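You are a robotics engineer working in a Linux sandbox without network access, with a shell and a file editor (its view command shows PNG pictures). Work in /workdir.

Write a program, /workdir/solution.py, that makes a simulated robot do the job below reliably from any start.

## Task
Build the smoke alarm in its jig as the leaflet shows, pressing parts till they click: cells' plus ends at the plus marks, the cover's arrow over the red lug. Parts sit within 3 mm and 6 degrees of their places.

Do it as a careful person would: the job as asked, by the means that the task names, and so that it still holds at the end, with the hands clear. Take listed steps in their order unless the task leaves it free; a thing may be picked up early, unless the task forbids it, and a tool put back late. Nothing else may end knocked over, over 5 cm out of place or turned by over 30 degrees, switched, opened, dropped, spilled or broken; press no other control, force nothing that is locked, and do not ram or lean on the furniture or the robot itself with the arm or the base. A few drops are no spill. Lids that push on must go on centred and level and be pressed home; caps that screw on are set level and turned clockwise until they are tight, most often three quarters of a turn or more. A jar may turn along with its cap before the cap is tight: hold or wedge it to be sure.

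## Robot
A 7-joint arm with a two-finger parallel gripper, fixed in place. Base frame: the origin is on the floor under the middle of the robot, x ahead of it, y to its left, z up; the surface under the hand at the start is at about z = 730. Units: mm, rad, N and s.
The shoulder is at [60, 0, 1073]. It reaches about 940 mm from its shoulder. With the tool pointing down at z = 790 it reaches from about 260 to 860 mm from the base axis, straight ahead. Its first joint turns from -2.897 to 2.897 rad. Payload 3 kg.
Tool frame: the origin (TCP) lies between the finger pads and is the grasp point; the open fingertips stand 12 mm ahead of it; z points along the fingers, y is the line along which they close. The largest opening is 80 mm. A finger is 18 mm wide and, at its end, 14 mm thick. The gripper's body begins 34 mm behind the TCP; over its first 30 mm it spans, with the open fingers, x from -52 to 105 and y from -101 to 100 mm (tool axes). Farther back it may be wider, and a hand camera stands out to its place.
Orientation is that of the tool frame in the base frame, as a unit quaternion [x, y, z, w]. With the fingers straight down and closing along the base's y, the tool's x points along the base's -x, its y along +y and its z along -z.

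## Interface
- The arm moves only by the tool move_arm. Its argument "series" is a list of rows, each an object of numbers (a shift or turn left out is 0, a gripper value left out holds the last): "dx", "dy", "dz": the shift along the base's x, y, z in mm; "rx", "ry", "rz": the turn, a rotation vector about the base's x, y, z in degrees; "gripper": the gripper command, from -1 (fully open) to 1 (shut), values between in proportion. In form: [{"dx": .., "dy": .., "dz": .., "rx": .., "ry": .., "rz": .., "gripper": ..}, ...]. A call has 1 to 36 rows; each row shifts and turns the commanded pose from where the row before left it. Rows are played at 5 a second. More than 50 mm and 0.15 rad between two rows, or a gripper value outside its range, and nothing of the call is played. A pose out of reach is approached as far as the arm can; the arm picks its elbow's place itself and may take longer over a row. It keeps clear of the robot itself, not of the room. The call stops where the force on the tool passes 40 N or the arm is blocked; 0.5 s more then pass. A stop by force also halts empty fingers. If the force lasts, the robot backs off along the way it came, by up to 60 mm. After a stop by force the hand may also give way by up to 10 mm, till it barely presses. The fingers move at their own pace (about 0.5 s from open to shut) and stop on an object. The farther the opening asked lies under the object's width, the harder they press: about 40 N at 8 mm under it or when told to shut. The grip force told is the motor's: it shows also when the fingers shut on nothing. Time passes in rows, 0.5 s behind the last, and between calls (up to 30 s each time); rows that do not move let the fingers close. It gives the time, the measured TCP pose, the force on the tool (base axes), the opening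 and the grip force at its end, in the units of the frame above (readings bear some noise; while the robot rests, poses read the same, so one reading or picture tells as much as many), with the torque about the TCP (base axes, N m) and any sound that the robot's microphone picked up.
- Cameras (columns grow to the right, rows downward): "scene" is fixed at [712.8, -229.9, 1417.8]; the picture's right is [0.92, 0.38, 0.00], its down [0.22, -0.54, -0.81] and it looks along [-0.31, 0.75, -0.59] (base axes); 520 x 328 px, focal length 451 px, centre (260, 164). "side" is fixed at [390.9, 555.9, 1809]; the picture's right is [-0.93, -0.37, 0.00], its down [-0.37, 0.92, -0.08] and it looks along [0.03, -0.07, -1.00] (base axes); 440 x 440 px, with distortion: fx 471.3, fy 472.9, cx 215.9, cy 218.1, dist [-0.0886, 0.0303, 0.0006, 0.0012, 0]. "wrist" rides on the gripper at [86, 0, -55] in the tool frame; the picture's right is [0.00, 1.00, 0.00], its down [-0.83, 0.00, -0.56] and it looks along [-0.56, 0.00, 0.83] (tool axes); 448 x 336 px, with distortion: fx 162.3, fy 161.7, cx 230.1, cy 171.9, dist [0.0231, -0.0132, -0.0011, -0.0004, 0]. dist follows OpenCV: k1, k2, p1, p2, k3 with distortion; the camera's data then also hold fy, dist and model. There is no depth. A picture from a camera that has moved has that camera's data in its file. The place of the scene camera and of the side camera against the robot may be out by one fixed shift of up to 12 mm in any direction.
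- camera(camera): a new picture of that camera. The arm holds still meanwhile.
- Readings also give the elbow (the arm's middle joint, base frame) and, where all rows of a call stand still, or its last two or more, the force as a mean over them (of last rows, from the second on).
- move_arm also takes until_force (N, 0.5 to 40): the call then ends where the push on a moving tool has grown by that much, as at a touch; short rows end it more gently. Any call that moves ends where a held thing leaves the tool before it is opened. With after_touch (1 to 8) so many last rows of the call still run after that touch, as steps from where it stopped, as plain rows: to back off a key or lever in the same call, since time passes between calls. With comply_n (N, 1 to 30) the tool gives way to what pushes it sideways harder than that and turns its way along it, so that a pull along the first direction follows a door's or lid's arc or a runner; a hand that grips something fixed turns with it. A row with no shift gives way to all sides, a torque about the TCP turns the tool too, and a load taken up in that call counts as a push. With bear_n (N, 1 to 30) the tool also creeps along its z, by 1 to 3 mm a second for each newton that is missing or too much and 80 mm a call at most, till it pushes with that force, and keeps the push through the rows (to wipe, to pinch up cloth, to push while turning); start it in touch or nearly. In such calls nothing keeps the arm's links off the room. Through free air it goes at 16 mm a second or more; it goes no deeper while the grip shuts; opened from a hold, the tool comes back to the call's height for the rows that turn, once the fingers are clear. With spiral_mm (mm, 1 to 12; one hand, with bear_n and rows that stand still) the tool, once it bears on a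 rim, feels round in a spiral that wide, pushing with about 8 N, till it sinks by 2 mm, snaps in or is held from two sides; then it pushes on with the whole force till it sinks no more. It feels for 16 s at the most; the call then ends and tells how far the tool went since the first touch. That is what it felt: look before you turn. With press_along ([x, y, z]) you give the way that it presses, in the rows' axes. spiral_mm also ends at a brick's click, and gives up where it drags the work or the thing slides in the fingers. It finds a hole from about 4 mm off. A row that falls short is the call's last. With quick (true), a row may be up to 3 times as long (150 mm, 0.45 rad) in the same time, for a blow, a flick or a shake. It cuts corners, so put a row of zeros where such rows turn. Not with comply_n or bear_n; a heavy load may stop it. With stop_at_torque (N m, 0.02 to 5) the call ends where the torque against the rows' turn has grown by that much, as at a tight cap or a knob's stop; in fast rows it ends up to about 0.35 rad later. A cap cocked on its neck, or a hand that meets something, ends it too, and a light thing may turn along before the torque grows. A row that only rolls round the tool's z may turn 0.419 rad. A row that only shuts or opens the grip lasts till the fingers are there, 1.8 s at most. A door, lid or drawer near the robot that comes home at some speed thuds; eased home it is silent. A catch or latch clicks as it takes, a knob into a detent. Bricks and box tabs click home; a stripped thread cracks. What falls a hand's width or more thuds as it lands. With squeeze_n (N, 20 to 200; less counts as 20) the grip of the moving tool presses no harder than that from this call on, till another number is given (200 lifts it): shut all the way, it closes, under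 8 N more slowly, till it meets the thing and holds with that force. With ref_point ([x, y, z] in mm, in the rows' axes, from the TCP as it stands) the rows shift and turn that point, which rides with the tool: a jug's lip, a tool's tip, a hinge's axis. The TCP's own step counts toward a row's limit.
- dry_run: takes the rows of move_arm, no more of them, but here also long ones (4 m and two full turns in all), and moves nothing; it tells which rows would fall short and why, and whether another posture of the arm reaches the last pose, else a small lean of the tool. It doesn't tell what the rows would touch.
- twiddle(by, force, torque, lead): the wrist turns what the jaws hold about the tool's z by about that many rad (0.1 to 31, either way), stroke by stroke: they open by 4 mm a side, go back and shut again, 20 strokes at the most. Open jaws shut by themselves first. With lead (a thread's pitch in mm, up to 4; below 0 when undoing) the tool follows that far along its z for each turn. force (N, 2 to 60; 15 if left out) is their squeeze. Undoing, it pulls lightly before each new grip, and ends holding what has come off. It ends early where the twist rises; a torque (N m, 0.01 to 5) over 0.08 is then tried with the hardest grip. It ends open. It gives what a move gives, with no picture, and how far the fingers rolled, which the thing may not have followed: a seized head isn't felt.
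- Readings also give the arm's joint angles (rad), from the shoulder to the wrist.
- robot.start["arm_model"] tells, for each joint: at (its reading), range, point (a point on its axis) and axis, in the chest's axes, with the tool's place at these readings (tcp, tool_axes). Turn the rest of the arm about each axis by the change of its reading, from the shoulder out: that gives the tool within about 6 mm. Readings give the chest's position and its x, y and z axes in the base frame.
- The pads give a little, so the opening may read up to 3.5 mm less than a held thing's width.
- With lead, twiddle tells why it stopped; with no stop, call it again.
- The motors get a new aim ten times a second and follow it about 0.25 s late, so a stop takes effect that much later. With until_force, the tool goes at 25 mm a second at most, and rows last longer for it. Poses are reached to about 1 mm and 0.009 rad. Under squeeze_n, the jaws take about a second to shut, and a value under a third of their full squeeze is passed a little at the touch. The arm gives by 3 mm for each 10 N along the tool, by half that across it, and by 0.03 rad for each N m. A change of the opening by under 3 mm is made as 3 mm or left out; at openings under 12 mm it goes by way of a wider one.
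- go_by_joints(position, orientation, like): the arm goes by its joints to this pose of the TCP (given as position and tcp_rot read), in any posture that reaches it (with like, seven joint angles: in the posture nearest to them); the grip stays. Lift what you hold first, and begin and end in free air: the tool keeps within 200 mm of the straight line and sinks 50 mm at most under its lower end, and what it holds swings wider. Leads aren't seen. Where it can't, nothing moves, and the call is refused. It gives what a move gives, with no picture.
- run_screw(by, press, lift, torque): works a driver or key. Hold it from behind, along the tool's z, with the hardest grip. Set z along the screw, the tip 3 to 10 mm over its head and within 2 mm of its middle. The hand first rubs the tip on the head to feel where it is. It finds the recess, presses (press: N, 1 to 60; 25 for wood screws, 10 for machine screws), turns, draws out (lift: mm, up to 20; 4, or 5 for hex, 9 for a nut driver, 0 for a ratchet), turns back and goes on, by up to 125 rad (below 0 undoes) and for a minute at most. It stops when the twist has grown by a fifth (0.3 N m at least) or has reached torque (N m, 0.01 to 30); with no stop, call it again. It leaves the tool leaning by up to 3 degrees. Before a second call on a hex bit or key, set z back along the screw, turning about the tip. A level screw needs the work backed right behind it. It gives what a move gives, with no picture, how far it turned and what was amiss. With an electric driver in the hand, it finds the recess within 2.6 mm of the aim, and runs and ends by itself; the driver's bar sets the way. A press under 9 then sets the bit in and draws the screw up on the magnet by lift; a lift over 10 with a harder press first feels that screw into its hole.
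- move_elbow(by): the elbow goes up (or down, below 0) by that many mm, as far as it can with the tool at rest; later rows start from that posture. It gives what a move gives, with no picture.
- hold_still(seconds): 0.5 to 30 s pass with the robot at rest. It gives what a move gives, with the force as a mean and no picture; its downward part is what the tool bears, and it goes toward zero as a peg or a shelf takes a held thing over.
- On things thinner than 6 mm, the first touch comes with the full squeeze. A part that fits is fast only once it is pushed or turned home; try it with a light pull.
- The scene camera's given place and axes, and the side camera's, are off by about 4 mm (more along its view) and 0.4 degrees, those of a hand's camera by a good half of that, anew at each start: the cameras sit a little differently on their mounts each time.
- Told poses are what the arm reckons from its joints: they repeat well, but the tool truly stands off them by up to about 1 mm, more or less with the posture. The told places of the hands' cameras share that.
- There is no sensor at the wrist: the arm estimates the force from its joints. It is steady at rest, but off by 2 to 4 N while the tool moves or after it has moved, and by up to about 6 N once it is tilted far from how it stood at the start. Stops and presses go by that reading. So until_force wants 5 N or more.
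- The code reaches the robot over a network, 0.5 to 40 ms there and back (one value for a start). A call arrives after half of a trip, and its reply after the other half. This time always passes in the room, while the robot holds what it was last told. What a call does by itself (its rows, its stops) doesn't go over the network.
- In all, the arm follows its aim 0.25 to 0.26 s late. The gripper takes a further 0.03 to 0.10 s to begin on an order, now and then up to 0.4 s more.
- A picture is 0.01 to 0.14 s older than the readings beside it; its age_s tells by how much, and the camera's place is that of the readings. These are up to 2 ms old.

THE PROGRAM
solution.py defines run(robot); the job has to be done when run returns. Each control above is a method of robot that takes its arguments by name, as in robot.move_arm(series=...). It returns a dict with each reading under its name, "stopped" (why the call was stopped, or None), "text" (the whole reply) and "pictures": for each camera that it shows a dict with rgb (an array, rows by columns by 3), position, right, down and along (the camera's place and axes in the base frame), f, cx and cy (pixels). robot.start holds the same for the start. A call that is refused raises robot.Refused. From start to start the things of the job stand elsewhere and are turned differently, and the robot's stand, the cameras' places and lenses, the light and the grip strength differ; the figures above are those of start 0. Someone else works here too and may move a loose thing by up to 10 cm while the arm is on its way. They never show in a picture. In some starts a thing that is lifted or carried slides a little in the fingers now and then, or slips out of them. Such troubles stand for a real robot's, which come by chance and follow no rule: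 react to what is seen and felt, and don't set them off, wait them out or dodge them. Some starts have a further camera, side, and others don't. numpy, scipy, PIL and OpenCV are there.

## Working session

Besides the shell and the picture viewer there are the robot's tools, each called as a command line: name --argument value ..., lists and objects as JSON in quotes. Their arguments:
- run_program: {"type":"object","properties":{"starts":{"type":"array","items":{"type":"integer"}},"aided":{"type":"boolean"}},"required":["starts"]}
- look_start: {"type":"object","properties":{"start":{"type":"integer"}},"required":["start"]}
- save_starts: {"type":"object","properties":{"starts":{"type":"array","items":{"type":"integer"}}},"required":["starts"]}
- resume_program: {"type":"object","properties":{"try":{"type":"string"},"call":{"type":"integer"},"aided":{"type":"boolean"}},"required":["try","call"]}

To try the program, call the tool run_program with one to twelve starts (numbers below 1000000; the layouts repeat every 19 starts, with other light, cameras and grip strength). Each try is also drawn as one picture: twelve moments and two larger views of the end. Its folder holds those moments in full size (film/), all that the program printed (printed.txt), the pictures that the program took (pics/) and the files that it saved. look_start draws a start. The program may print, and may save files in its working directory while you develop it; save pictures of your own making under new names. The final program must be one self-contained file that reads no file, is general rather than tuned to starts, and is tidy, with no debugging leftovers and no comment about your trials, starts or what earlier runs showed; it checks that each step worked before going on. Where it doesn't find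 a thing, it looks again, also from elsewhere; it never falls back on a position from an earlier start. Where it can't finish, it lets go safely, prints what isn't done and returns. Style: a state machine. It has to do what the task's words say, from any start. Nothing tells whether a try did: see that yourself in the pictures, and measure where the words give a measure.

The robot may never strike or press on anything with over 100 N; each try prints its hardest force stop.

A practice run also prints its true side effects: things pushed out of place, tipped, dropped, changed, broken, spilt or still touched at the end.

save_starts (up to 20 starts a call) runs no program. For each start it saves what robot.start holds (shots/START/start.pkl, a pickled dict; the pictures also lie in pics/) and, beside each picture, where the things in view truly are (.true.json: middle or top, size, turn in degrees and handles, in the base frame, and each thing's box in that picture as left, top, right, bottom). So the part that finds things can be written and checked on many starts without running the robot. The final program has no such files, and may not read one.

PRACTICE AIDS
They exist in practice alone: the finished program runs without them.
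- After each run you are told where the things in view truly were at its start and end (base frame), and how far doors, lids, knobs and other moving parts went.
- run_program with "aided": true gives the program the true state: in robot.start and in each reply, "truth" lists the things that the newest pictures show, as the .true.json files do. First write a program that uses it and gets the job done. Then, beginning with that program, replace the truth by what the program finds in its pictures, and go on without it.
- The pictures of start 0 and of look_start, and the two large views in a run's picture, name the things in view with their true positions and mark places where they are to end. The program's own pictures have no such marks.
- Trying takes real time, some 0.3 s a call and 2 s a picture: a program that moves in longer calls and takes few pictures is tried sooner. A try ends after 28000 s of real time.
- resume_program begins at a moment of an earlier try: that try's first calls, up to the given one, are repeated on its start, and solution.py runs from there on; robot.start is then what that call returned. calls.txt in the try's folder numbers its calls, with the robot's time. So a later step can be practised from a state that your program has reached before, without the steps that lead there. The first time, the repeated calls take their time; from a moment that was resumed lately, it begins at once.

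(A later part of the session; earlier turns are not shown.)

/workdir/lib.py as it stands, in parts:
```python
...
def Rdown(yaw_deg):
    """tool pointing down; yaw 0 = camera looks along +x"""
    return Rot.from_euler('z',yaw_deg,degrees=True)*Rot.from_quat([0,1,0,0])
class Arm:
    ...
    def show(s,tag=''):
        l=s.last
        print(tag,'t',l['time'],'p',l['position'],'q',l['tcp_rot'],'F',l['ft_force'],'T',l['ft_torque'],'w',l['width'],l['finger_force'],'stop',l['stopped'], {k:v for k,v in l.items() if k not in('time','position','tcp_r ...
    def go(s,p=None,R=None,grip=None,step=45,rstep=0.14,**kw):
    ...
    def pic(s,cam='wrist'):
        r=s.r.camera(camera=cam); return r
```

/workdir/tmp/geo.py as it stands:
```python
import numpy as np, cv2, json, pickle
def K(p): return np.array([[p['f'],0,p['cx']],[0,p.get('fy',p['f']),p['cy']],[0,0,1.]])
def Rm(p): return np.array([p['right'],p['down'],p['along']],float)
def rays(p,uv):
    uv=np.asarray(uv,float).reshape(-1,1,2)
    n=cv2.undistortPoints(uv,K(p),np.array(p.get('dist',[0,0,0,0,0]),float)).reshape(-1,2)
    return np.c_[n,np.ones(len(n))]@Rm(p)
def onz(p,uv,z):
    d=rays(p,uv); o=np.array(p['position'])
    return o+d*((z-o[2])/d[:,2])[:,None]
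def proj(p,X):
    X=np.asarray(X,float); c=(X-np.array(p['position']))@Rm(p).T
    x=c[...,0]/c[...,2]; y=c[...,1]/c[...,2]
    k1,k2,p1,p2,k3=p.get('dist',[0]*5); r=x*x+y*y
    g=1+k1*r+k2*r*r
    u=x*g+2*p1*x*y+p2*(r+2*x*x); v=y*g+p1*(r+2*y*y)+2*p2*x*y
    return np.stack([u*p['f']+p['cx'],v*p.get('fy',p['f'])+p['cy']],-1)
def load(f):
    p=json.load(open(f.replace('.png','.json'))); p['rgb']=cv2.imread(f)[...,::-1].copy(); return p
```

View /workdir/tmp/a.png

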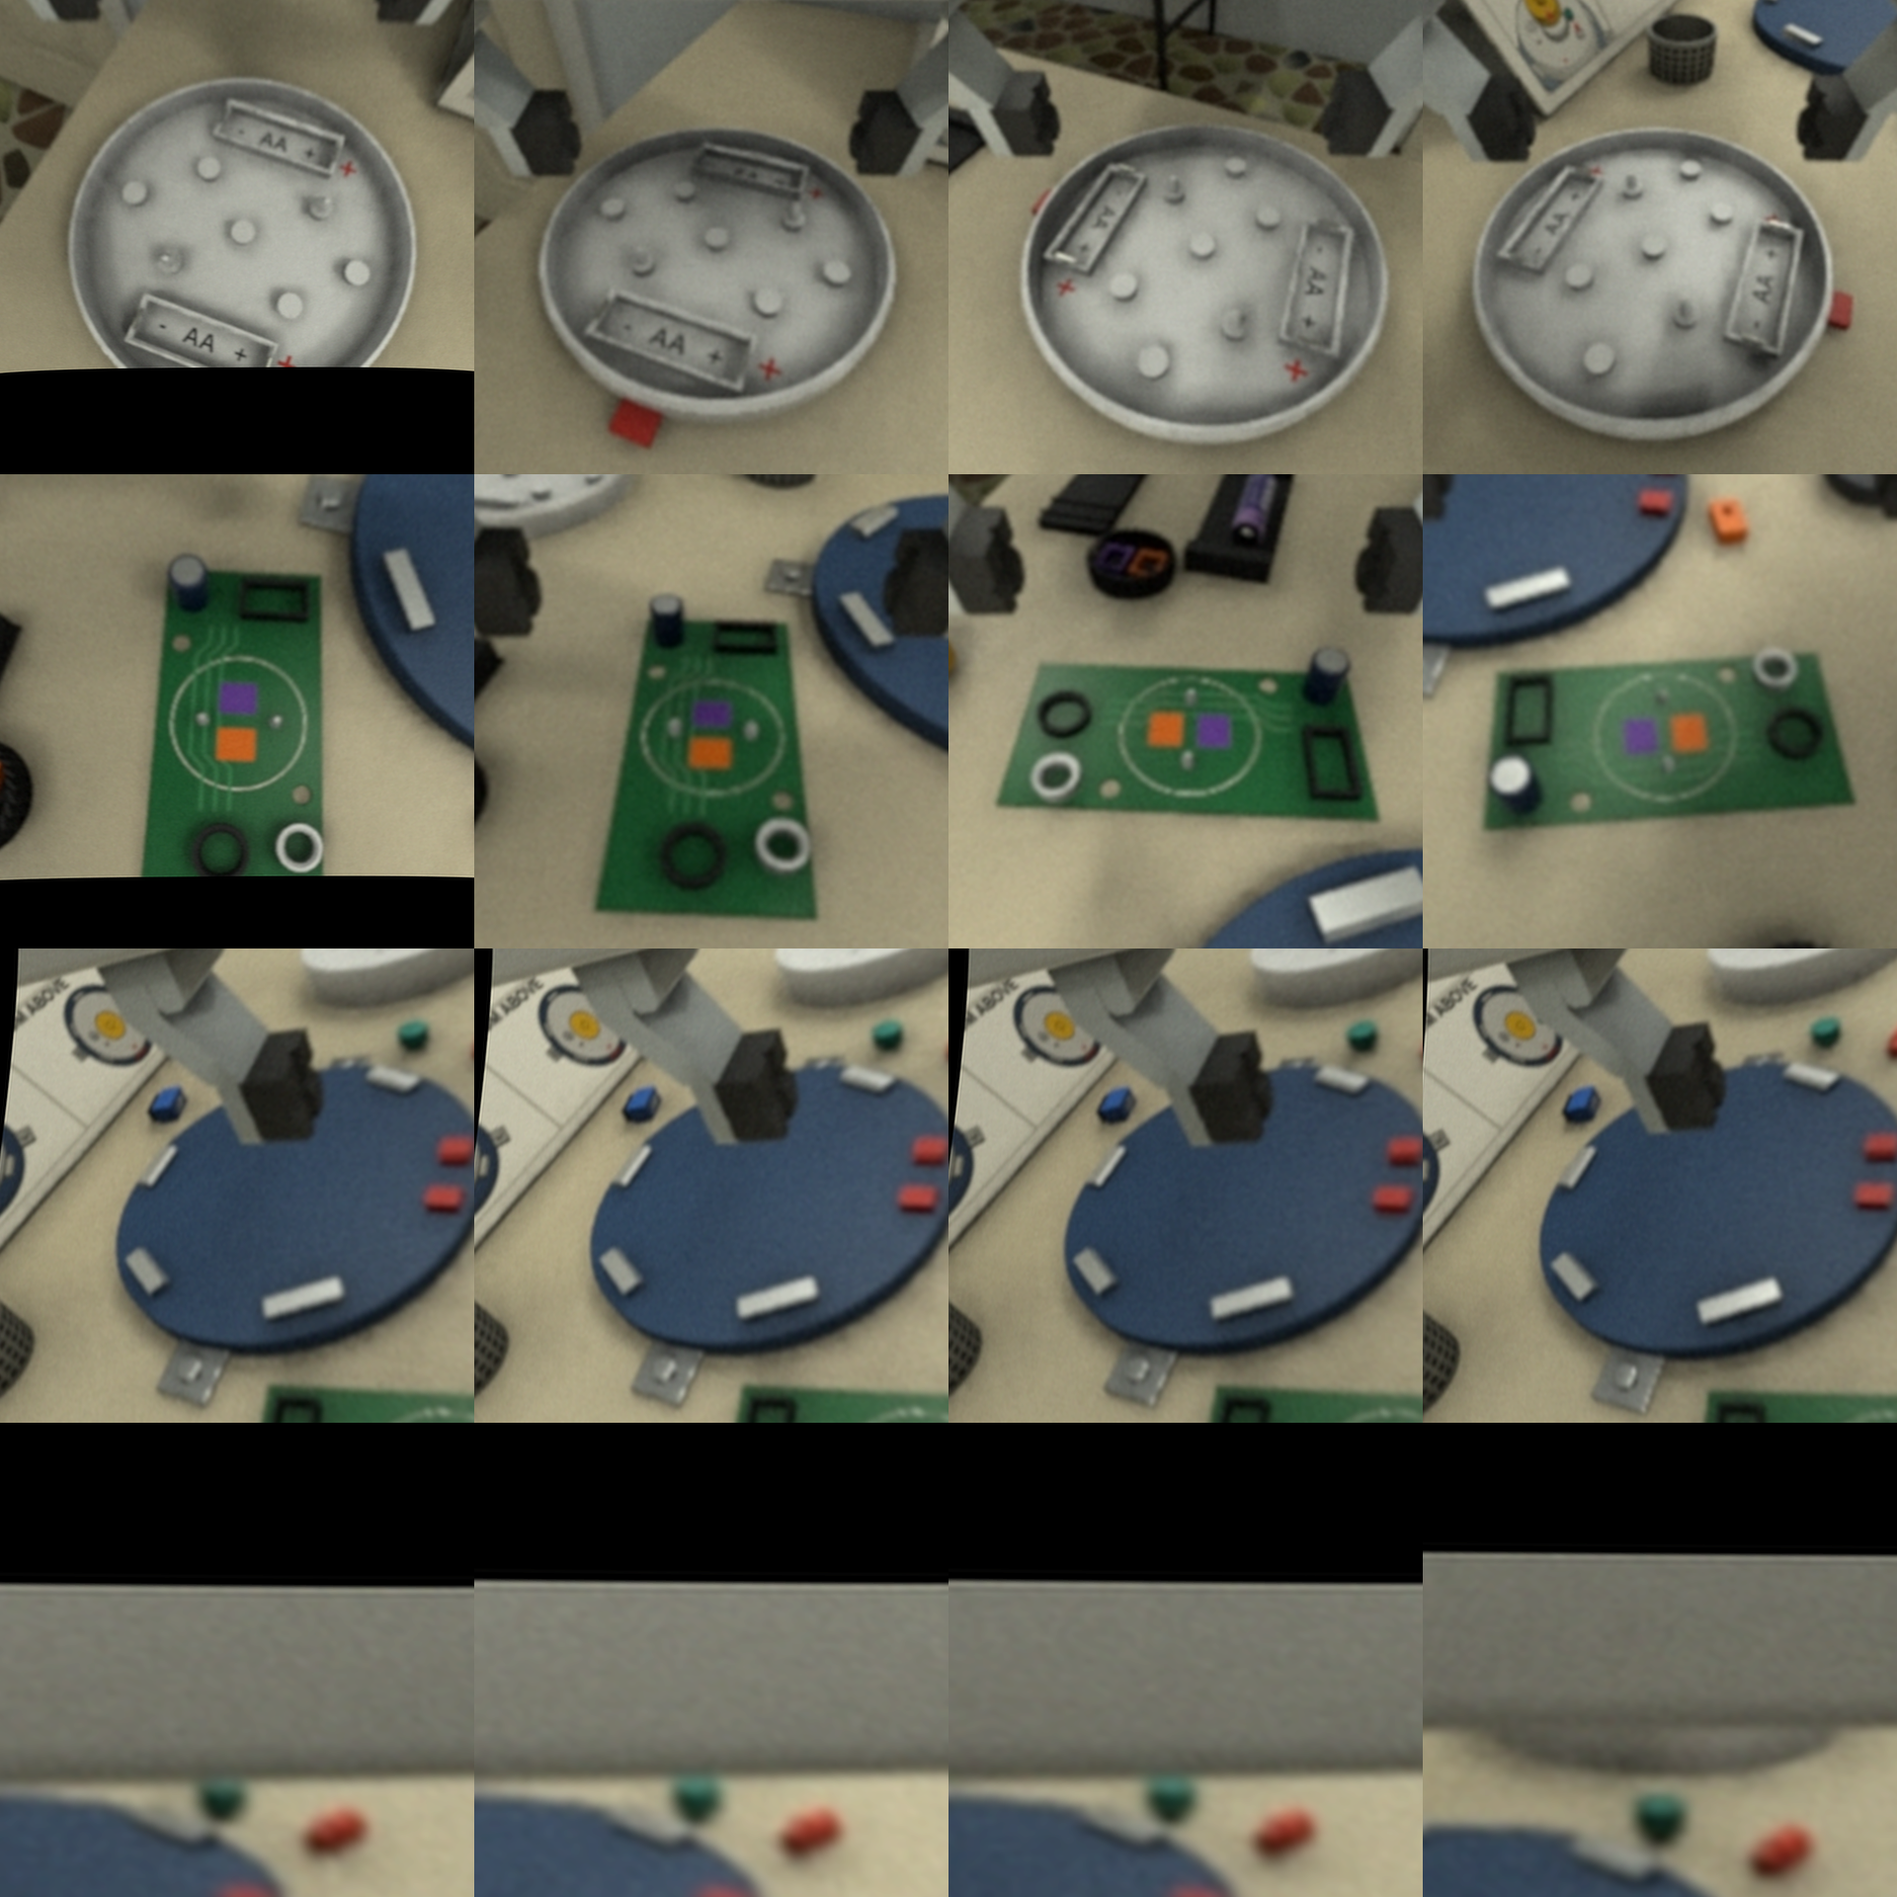

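View /workdir/tmp/b.png

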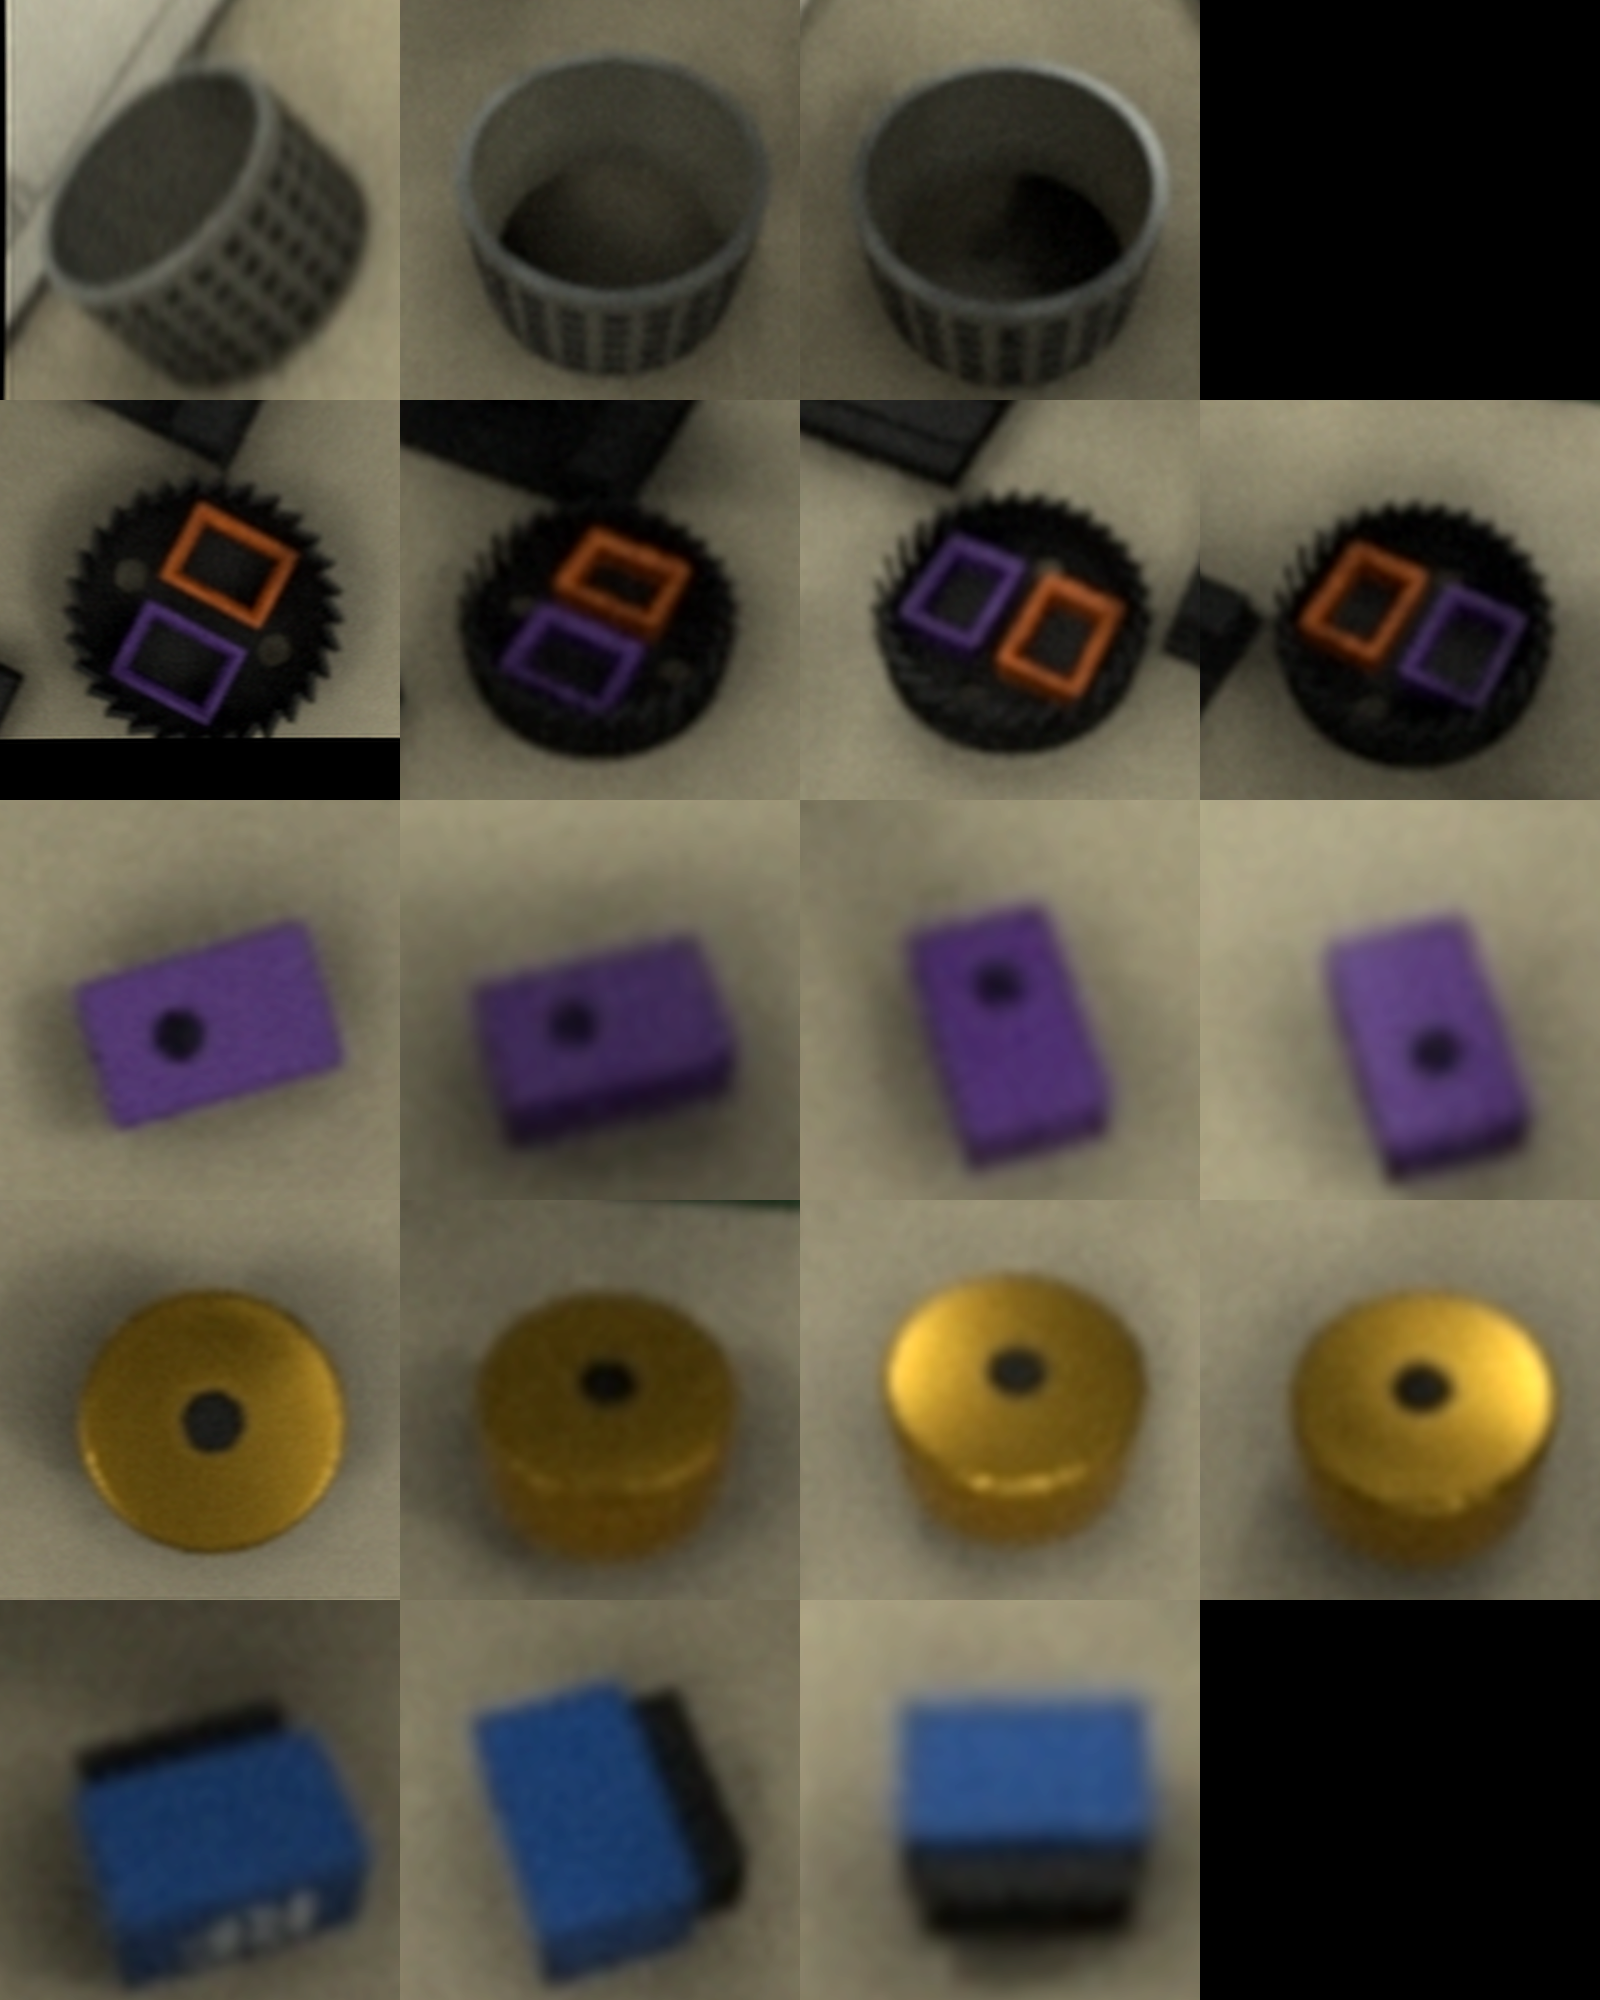

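View /workdir/tmp/c.png

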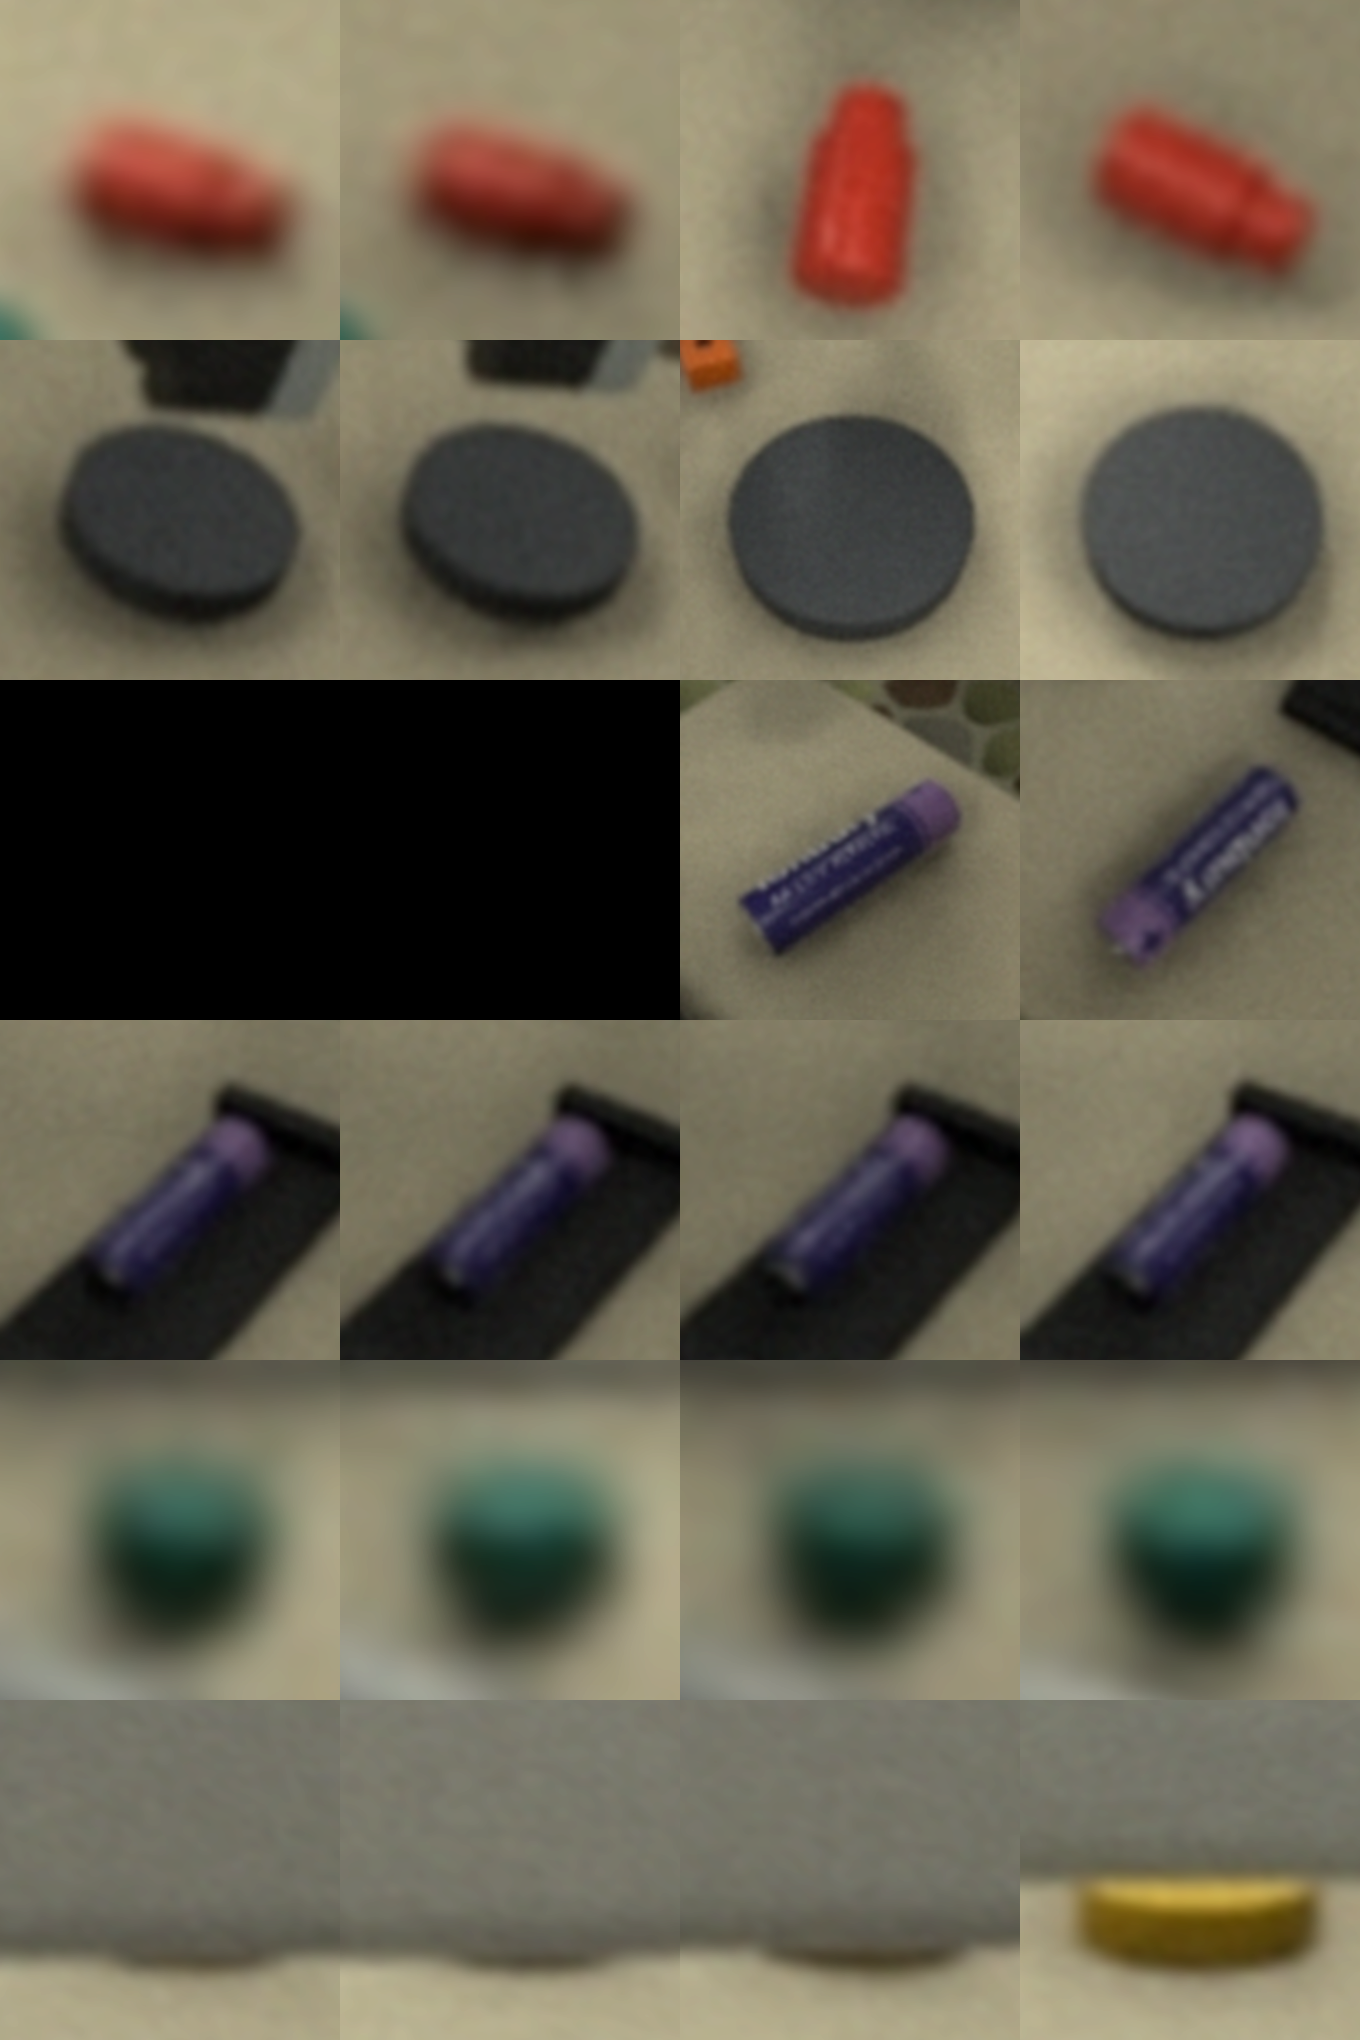

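View /workdir/runs/004_start6/film.png

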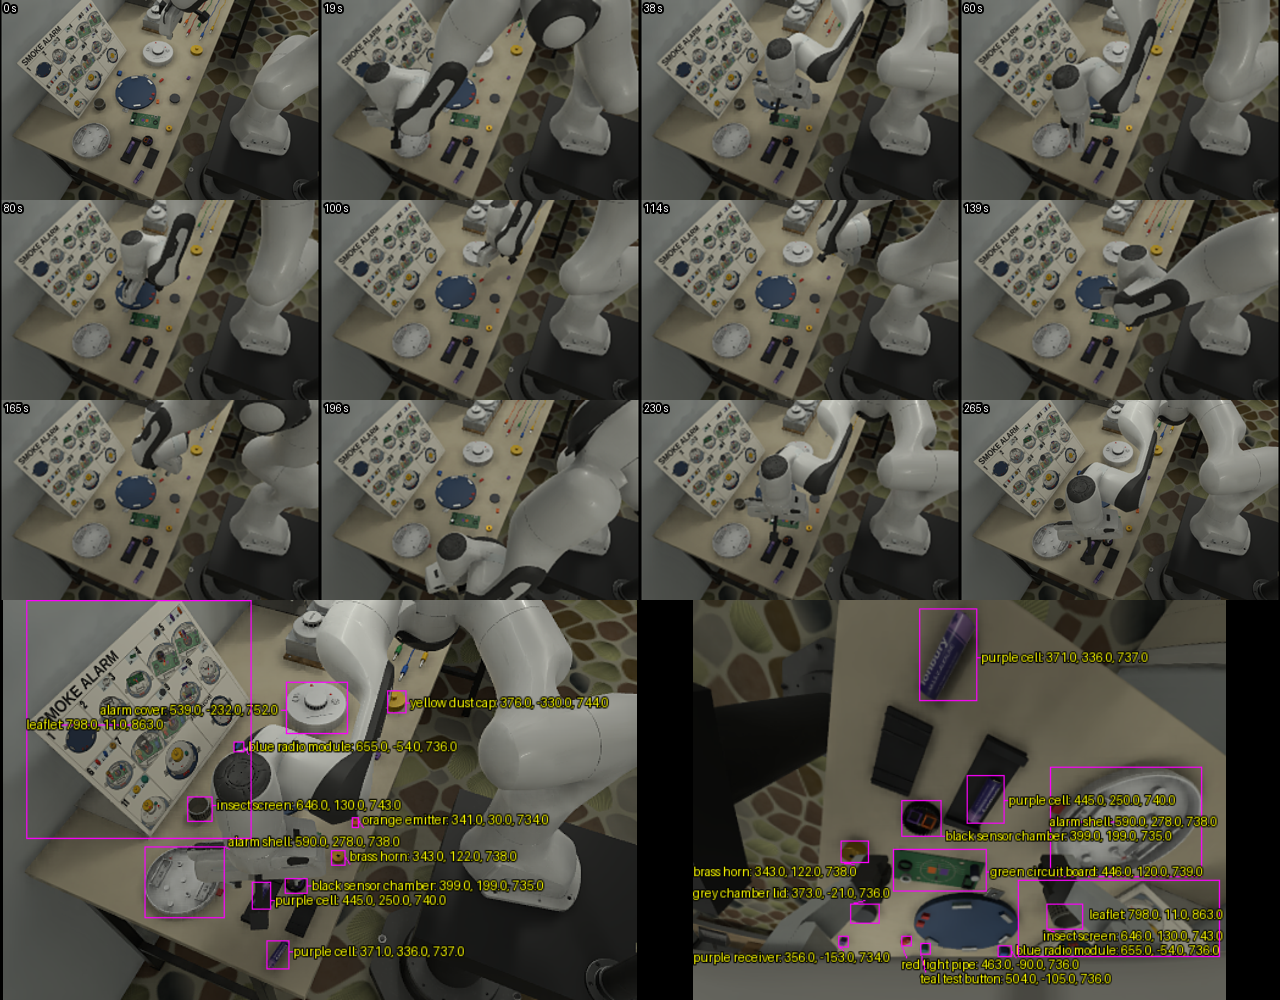

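```bash
cd /workdir; ls runs/004_start6/film; python3 -c "
import sys; sys.path.insert(0,'tmp')
from close import *
for d in D: print(d[0],d[1],d[4],d[5])
" | sed -n 20,66p
```

```text
00_0s.png
01_19s.png
02_38s.png
03_60s.png
04_80s.png
05_100s.png
06_114s.png
07_139s.png
08_165s.png
09_196s.png
10_230s.png
11_265s.png
purple receiver 0 [435.1, -186.5, 789.3] [0.203, 0.979, -0.001, 0.0]
purple receiver 1 [371.6, -158.7, 790.0] [0.199, 0.98, 0.0, -0.002]
purple receiver 2 [366.0, -128.9, 789.8] [-0.55, 0.835, 0.0, -0.001]
purple receiver 3 [345.7, -177.3, 789.4] [0.834, 0.551, 0.0, -0.001]
brass horn 0 [423.8, 151.0, 776.0] [-0.168, 0.986, 0.001, -0.001]
brass horn 1 [357.9, 127.5, 775.9] [-0.169, 0.986, 0.001, 0.002]
brass horn 2 [334.0, 146.6, 775.6] [0.816, -0.579, 0.002, 0.0]
brass horn 3 [352.3, 98.3, 774.9] [0.576, 0.817, 0.0, -0.002]
blue radio module 1 [670.4, -54.7, 789.1] [0.044, 0.999, -0.001, 0.005]
blue radio module 2 [657.7, -28.4, 792.4] [-0.679, 0.734, 0.002, -0.001]
blue radio module 3 [654.0, -56.3, 840.2] [0.994, 0.108, -0.001, 0.005]
red light pipe 0 [653.2, -54.9, 840.9] [0.993, 0.12, -0.003, 0.014]
red light pipe 1 [650.6, -53.6, 840.6] [0.991, 0.132, -0.005, 0.019]
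red light pipe 2 [467.6, -64.7, 789.5] [-0.638, 0.77, 0.001, 0.0]
red light pipe 3 [461.6, -95.0, 841.0] [0.995, 0.101, -0.002, 0.005]
grey chamber lid 0 [460.3, -91.4, 840.8] [0.992, 0.124, -0.004, 0.014]
grey chamber lid 1 [458.2, -87.8, 841.4] [0.988, 0.155, -0.007, 0.022]
grey chamber lid 2 [373.8, 4.8, 775.0] [-0.688, 0.726, 0.001, 0.001]
grey chamber lid 3 [372.4, -39.5, 839.9] [0.874, 0.486, 0.002, -0.001]
purple cell 0 [372.3, -38.9, 839.9] [0.872, 0.489, 0.002, -0.001]
purple cell 1 [372.2, -38.9, 839.9] [0.872, 0.489, 0.002, -0.001]
purple cell 2 [353.2, 354.1, 774.5] [0.915, -0.404, -0.001, 0.0]
purple cell 3 [388.6, 318.3, 837.8] [0.471, 0.882, 0.0, 0.001]
purple cell 0 [388.6, 318.5, 840.6] [0.471, 0.882, 0.001, 0.0]
purple cell 1 [388.6, 318.5, 840.6] [0.471, 0.882, 0.001, 0.0]
purple cell 2 [388.6, 318.5, 839.5] [0.471, 0.882, 0.001, 0.0]
purple cell 3 [396.0, 308.3, 838.5] [0.482, 0.876, 0.001, 0.007]
alarm cover 0 [396.9, 305.7, 839.7] [0.482, 0.876, 0.001, 0.007]
alarm cover 1 [398.2, 302.9, 840.4] [0.486, 0.874, 0.001, 0.007]
alarm cover 2 [398.2, 303.0, 840.4] [0.486, 0.874, 0.001, 0.007]
alarm cover 3 [422.8, 218.6, 840.5] [0.558, 0.83, 0.003, 0.007]
teal test button 0 [426.2, 214.8, 841.0] [0.561, 0.828, 0.005, 0.01]
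teal test button 1 [429.3, 212.2, 841.2] [0.565, 0.825, 0.004, 0.009]
teal test button 2 [429.4, 212.3, 839.3] [0.565, 0.825, 0.005, 0.01]
teal test button 3 [437.4, 171.5, 839.4] [0.6, 0.8, 0.006, 0.015]
yellow dust cap 0 [437.4, 168.8, 840.2] [0.6, 0.8, 0.006, 0.015]
yellow dust cap 1 [438.0, 166.4, 840.1] [0.604, 0.797, 0.006, 0.015]
yellow dust cap 2 [437.0, 164.9, 839.2] [0.604, 0.797, 0.007, 0.022]
yellow dust cap 3 [426.9, 78.6, 838.2] [0.673, 0.74, 0.008, 0.02]
jig 0 [427.2, 79.3, 840.3] [0.673, 0.74, 0.007, 0.021]
jig 1 [427.2, 79.3, 840.3] [0.673, 0.74, 0.007, 0.021]
jig 2 [427.2, 79.0, 839.4] [0.673, 0.74, 0.007, 0.021]
jig 3 [442.0, 73.2, 839.8] [0.681, 0.732, 0.006, 0.02]
strips 0 [445.0, 74.3, 840.8] [0.682, 0.731, 0.008, 0.027]
strips 1 [446.7, 75.3, 840.8] [0.678, 0.734, 0.013, 0.029]
strips 2 [419.3, 261.6, 834.8] [0.875, -0.484, 0.002, 0.0]
strips 3 [422.5, 258.1, 840.1] [0.533, 0.846, 0.0, -0.004]
```

```bash
cd /workdir
cat > solution.py <<'E'
import sys; sys.path.insert(0,'/workdir')
from lib import *
def run(robot):
    a=Arm(robot); out=[]
    sc=robot.start['pictures']['scene']; o,al,ri,dn=[np.array(sc[k]) for k in('position','along','right','down')]
    az=math.degrees(math.atan2(al[1],al[0]))
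    def shot(tag):
        r=a.pic('scene'); out.append((tag,r['pictures']['scene'],a.last['position'],a.last['tcp_rot'],a.last['width'])); a.show(tag)
    a.go([450,200,1100],Rdown(az-90))
    def frame(y,z):
        return Rot.from_matrix(np.array([np.cross(y,z),y,z]).T)
    a.go(o+al*420+dn*80,frame(al,dn)); shot('profile')
    a.go(grip=1); a.go(o+al*260+dn*45,frame(al,dn)); shot('profile near')
    a.go(o+al*420+dn*80,frame(al,dn),grip=-1)
    a.go(o+al*420+dn*80,frame(-ri,dn)); shot('front')
    a.go(o+al*250+dn*30,frame(-ri,dn)); shot('front near')
    a.go(grip=0.5);a.go(); shot('front near2')
    pickle.dump(out,open('hand.pkl','wb'))
E
```

```text
(no output)
```

run_program --starts '[0]' --aided true

```text
start 0: the program ran to its end; ended at 14 s after 14 calls; force stops 0; side effects: none; picture: runs/005_start0/film.png
truly, at the start (base frame, mm): alarm shell middle [305.0, 734.0, 738.0], turned -50.0 degrees; green circuit board middle [236.0, 602.0, 751.0], turned -32.0 degrees; insect screen middle [418.0, 370.0, 743.0], turned -153.0 degrees; black sensor chamber middle [418.0, 656.0, 735.0], turned -132.0 degrees; orange emitter middle [549.0, 446.0, 734.0], turned -132.0 degrees; purple receiver middle [580.0, 290.0, 734.0], turned 63.0 degrees; brass horn middle [459.0, 310.0, 738.0], turned 171.0 degrees; blue radio module middle [368.0, 332.0, 736.0], turned 152.0 degrees; red light pipe middle [458.0, 421.0, 736.0], turned -145.0 degrees; grey chamber lid middle [307.0, 509.0, 736.0], turned 129.0 degrees; purple cell middle [88.0, 638.0, 737.0], turned 143.0 degrees; purple cell middle [147.0, 527.0, 737.0], turned 156.0 degrees; alarm cover middle [682.0, 364.0, 752.0], turned 59.0 degrees; teal test button middle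 [512.0, 407.0, 736.0], turned 26.0 degrees; yellow dust cap middle [345.0, 431.0, 744.0], turned -58.0 degrees; leaflet middle [621.0, 706.0, 863.0], turned -45.0 degrees
truly, at the end (base frame, mm): alarm shell middle [305.0, 734.0, 738.0], turned -50.0 degrees; green circuit board middle [236.0, 602.0, 751.0], turned -32.0 degrees; insect screen middle [418.0, 370.0, 743.0], turned -153.0 degrees; black sensor chamber middle [418.0, 656.0, 735.0], turned -132.0 degrees; orange emitter middle [549.0, 446.0, 734.0], turned -132.0 degrees; purple receiver middle [580.0, 290.0, 734.0], turned 63.0 degrees; brass horn middle [459.0, 310.0, 738.0], turned 171.0 degrees; blue radio module middle [368.0, 332.0, 736.0], turned 152.0 degrees; red light pipe middle [458.0, 421.0, 736.0], turned -145.0 degrees; grey chamber lid middle [307.0, 509.0, 736.0], turned 129.0 degrees; purple cell middle [88.0, 638.0, 737.0], turned 143.0 degrees; purple cell middle [147.0, 527.0, 737.0], turned 156.0 degrees; alarm cover middle [682.0, 364.0, 752.0], turned 59.0 degrees; teal test button middle [512.0, 407.0, 736.0], turned 26.0 degrees; yellow dust cap middle [345.0, 431.0, 744.0], turned -58.0 degrees
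profile t 3.4 p [601.1, 40.6, 1106.2] q [-0.181, 0.934, -0.303, 0.059] F [2.0, 3.5, 0.1] T [-0.51, 0.16, -0.07] w 80.0 0.1 stop None {'joint angles': [0.579, -0.08, -0.321, 2.14, -0.735, 1.115, 0.223], "joints allow a turn about the tool's z of": [1.745, -3.84]}
profile near t 6.0 p [643.3, -60.6, 1227.9] q [-0.189, 0.932, -0.304, 0.06] F [2.4, 1.7, 0.0] T [-0.19, 0.31, -0.14] w 0.0 31.1 stop None {'joint angles': [0.482, -0.075, -0.403, 1.864, -0.674, 1.211, -0.122], "joints allow a turn about the tool's z of": [2.094, -3.491]}
front t 10.4 p [601.3, 39.9, 1106.0] q [0.791, -0.527, 0.256, 0.175] F [1.1, 2.6, 0.0] T [-0.29, 0.1, 0.05] w 80.0 0.0 stop None {'joint angles': [0.559, -0.082, -0.3, 2.143, -0.738, 1.114, -1.358], "joints allow a turn about the tool's z of": [3.316, -2.269]}
front near t 11.8 p [642.4, -60.4, 1245.8] q [0.791, -0.529, 0.257, 0.17] F [2.0, 2.1, -1.0] T [-0.44, 0.07, 0.0] w 80.0 0.0 stop None {'joint angles': [0.463, -0.079, -0.382, 1.824, -0.66, 1.244, -1.712], "joints allow a turn about the tool's z of": [3.665, -1.92]}
front near2 t 13.7 p [642.3, -60.5, 1246.0] q [0.791, -0.529, 0.258, 0.17] F [2.4, 1.9, -0.8] T [-0.41, 0.1, -0.05] w 20.0 0.1 stop None {'mean force': [2.45, 1.95, -0.8], 'joint angles': [0.463, -0.08, -0.382, 1.826, -0.663, 1.243, -1.71], "joints allow a turn about the tool's z of": [3.665, -1.92]}
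```

```bash
cd /workdir; cat > tmp/hand.py <<'E'
import sys; sys.path.insert(0,'/workdir/tmp')
from geo import *
from scipy.spatial.transform import Rotation as Rot
D=pickle.load(open('/workdir/runs/005_start0/hand.pkl','rb'))
def view(d,ax,ur,vr,s,step):
    tag,p,pos,q,w=d; R=Rot.from_quat(q).as_matrix()
    U,V=np.meshgrid(np.arange(*ur,1/s),np.arange(*vr,1/s))
    uv=proj(p,np.array(pos)+U[...,None]*R[:,ax]+V[...,None]*R[:,2]).astype(np.float32)
    im=np.clip(cv2.remap(p['rgb'],uv[...,0],uv[...,1],cv2.INTER_CUBIC)[...,::-1]*1.4,0,255).astype(np.uint8).copy()
    for u in range(-200,200,step):
        for v in range(-300,100,step):
            x,y=int((u-ur[0])*s),int((v-vr[0])*s); cv2.circle(im,(x,y),3 if u==0 or v==0 else 1,(0,0,255),-1)
    return im
a=np.hstack([view(D[0],0,(-100,130),(-180,20),3,20),view(D[1],0,(-70,45),(-80,20),6,10)])
b=np.hstack([view(D[2],1,(-115,115),(-180,20),3,20),view(D[4],1,(-57.5,57.5),(-80,20),6,10)])
cv2.imwrite('/workdir/tmp/a.png',np.vstack([a,b]))
E
python3 tmp/hand.py
```

```text
(no output)
```

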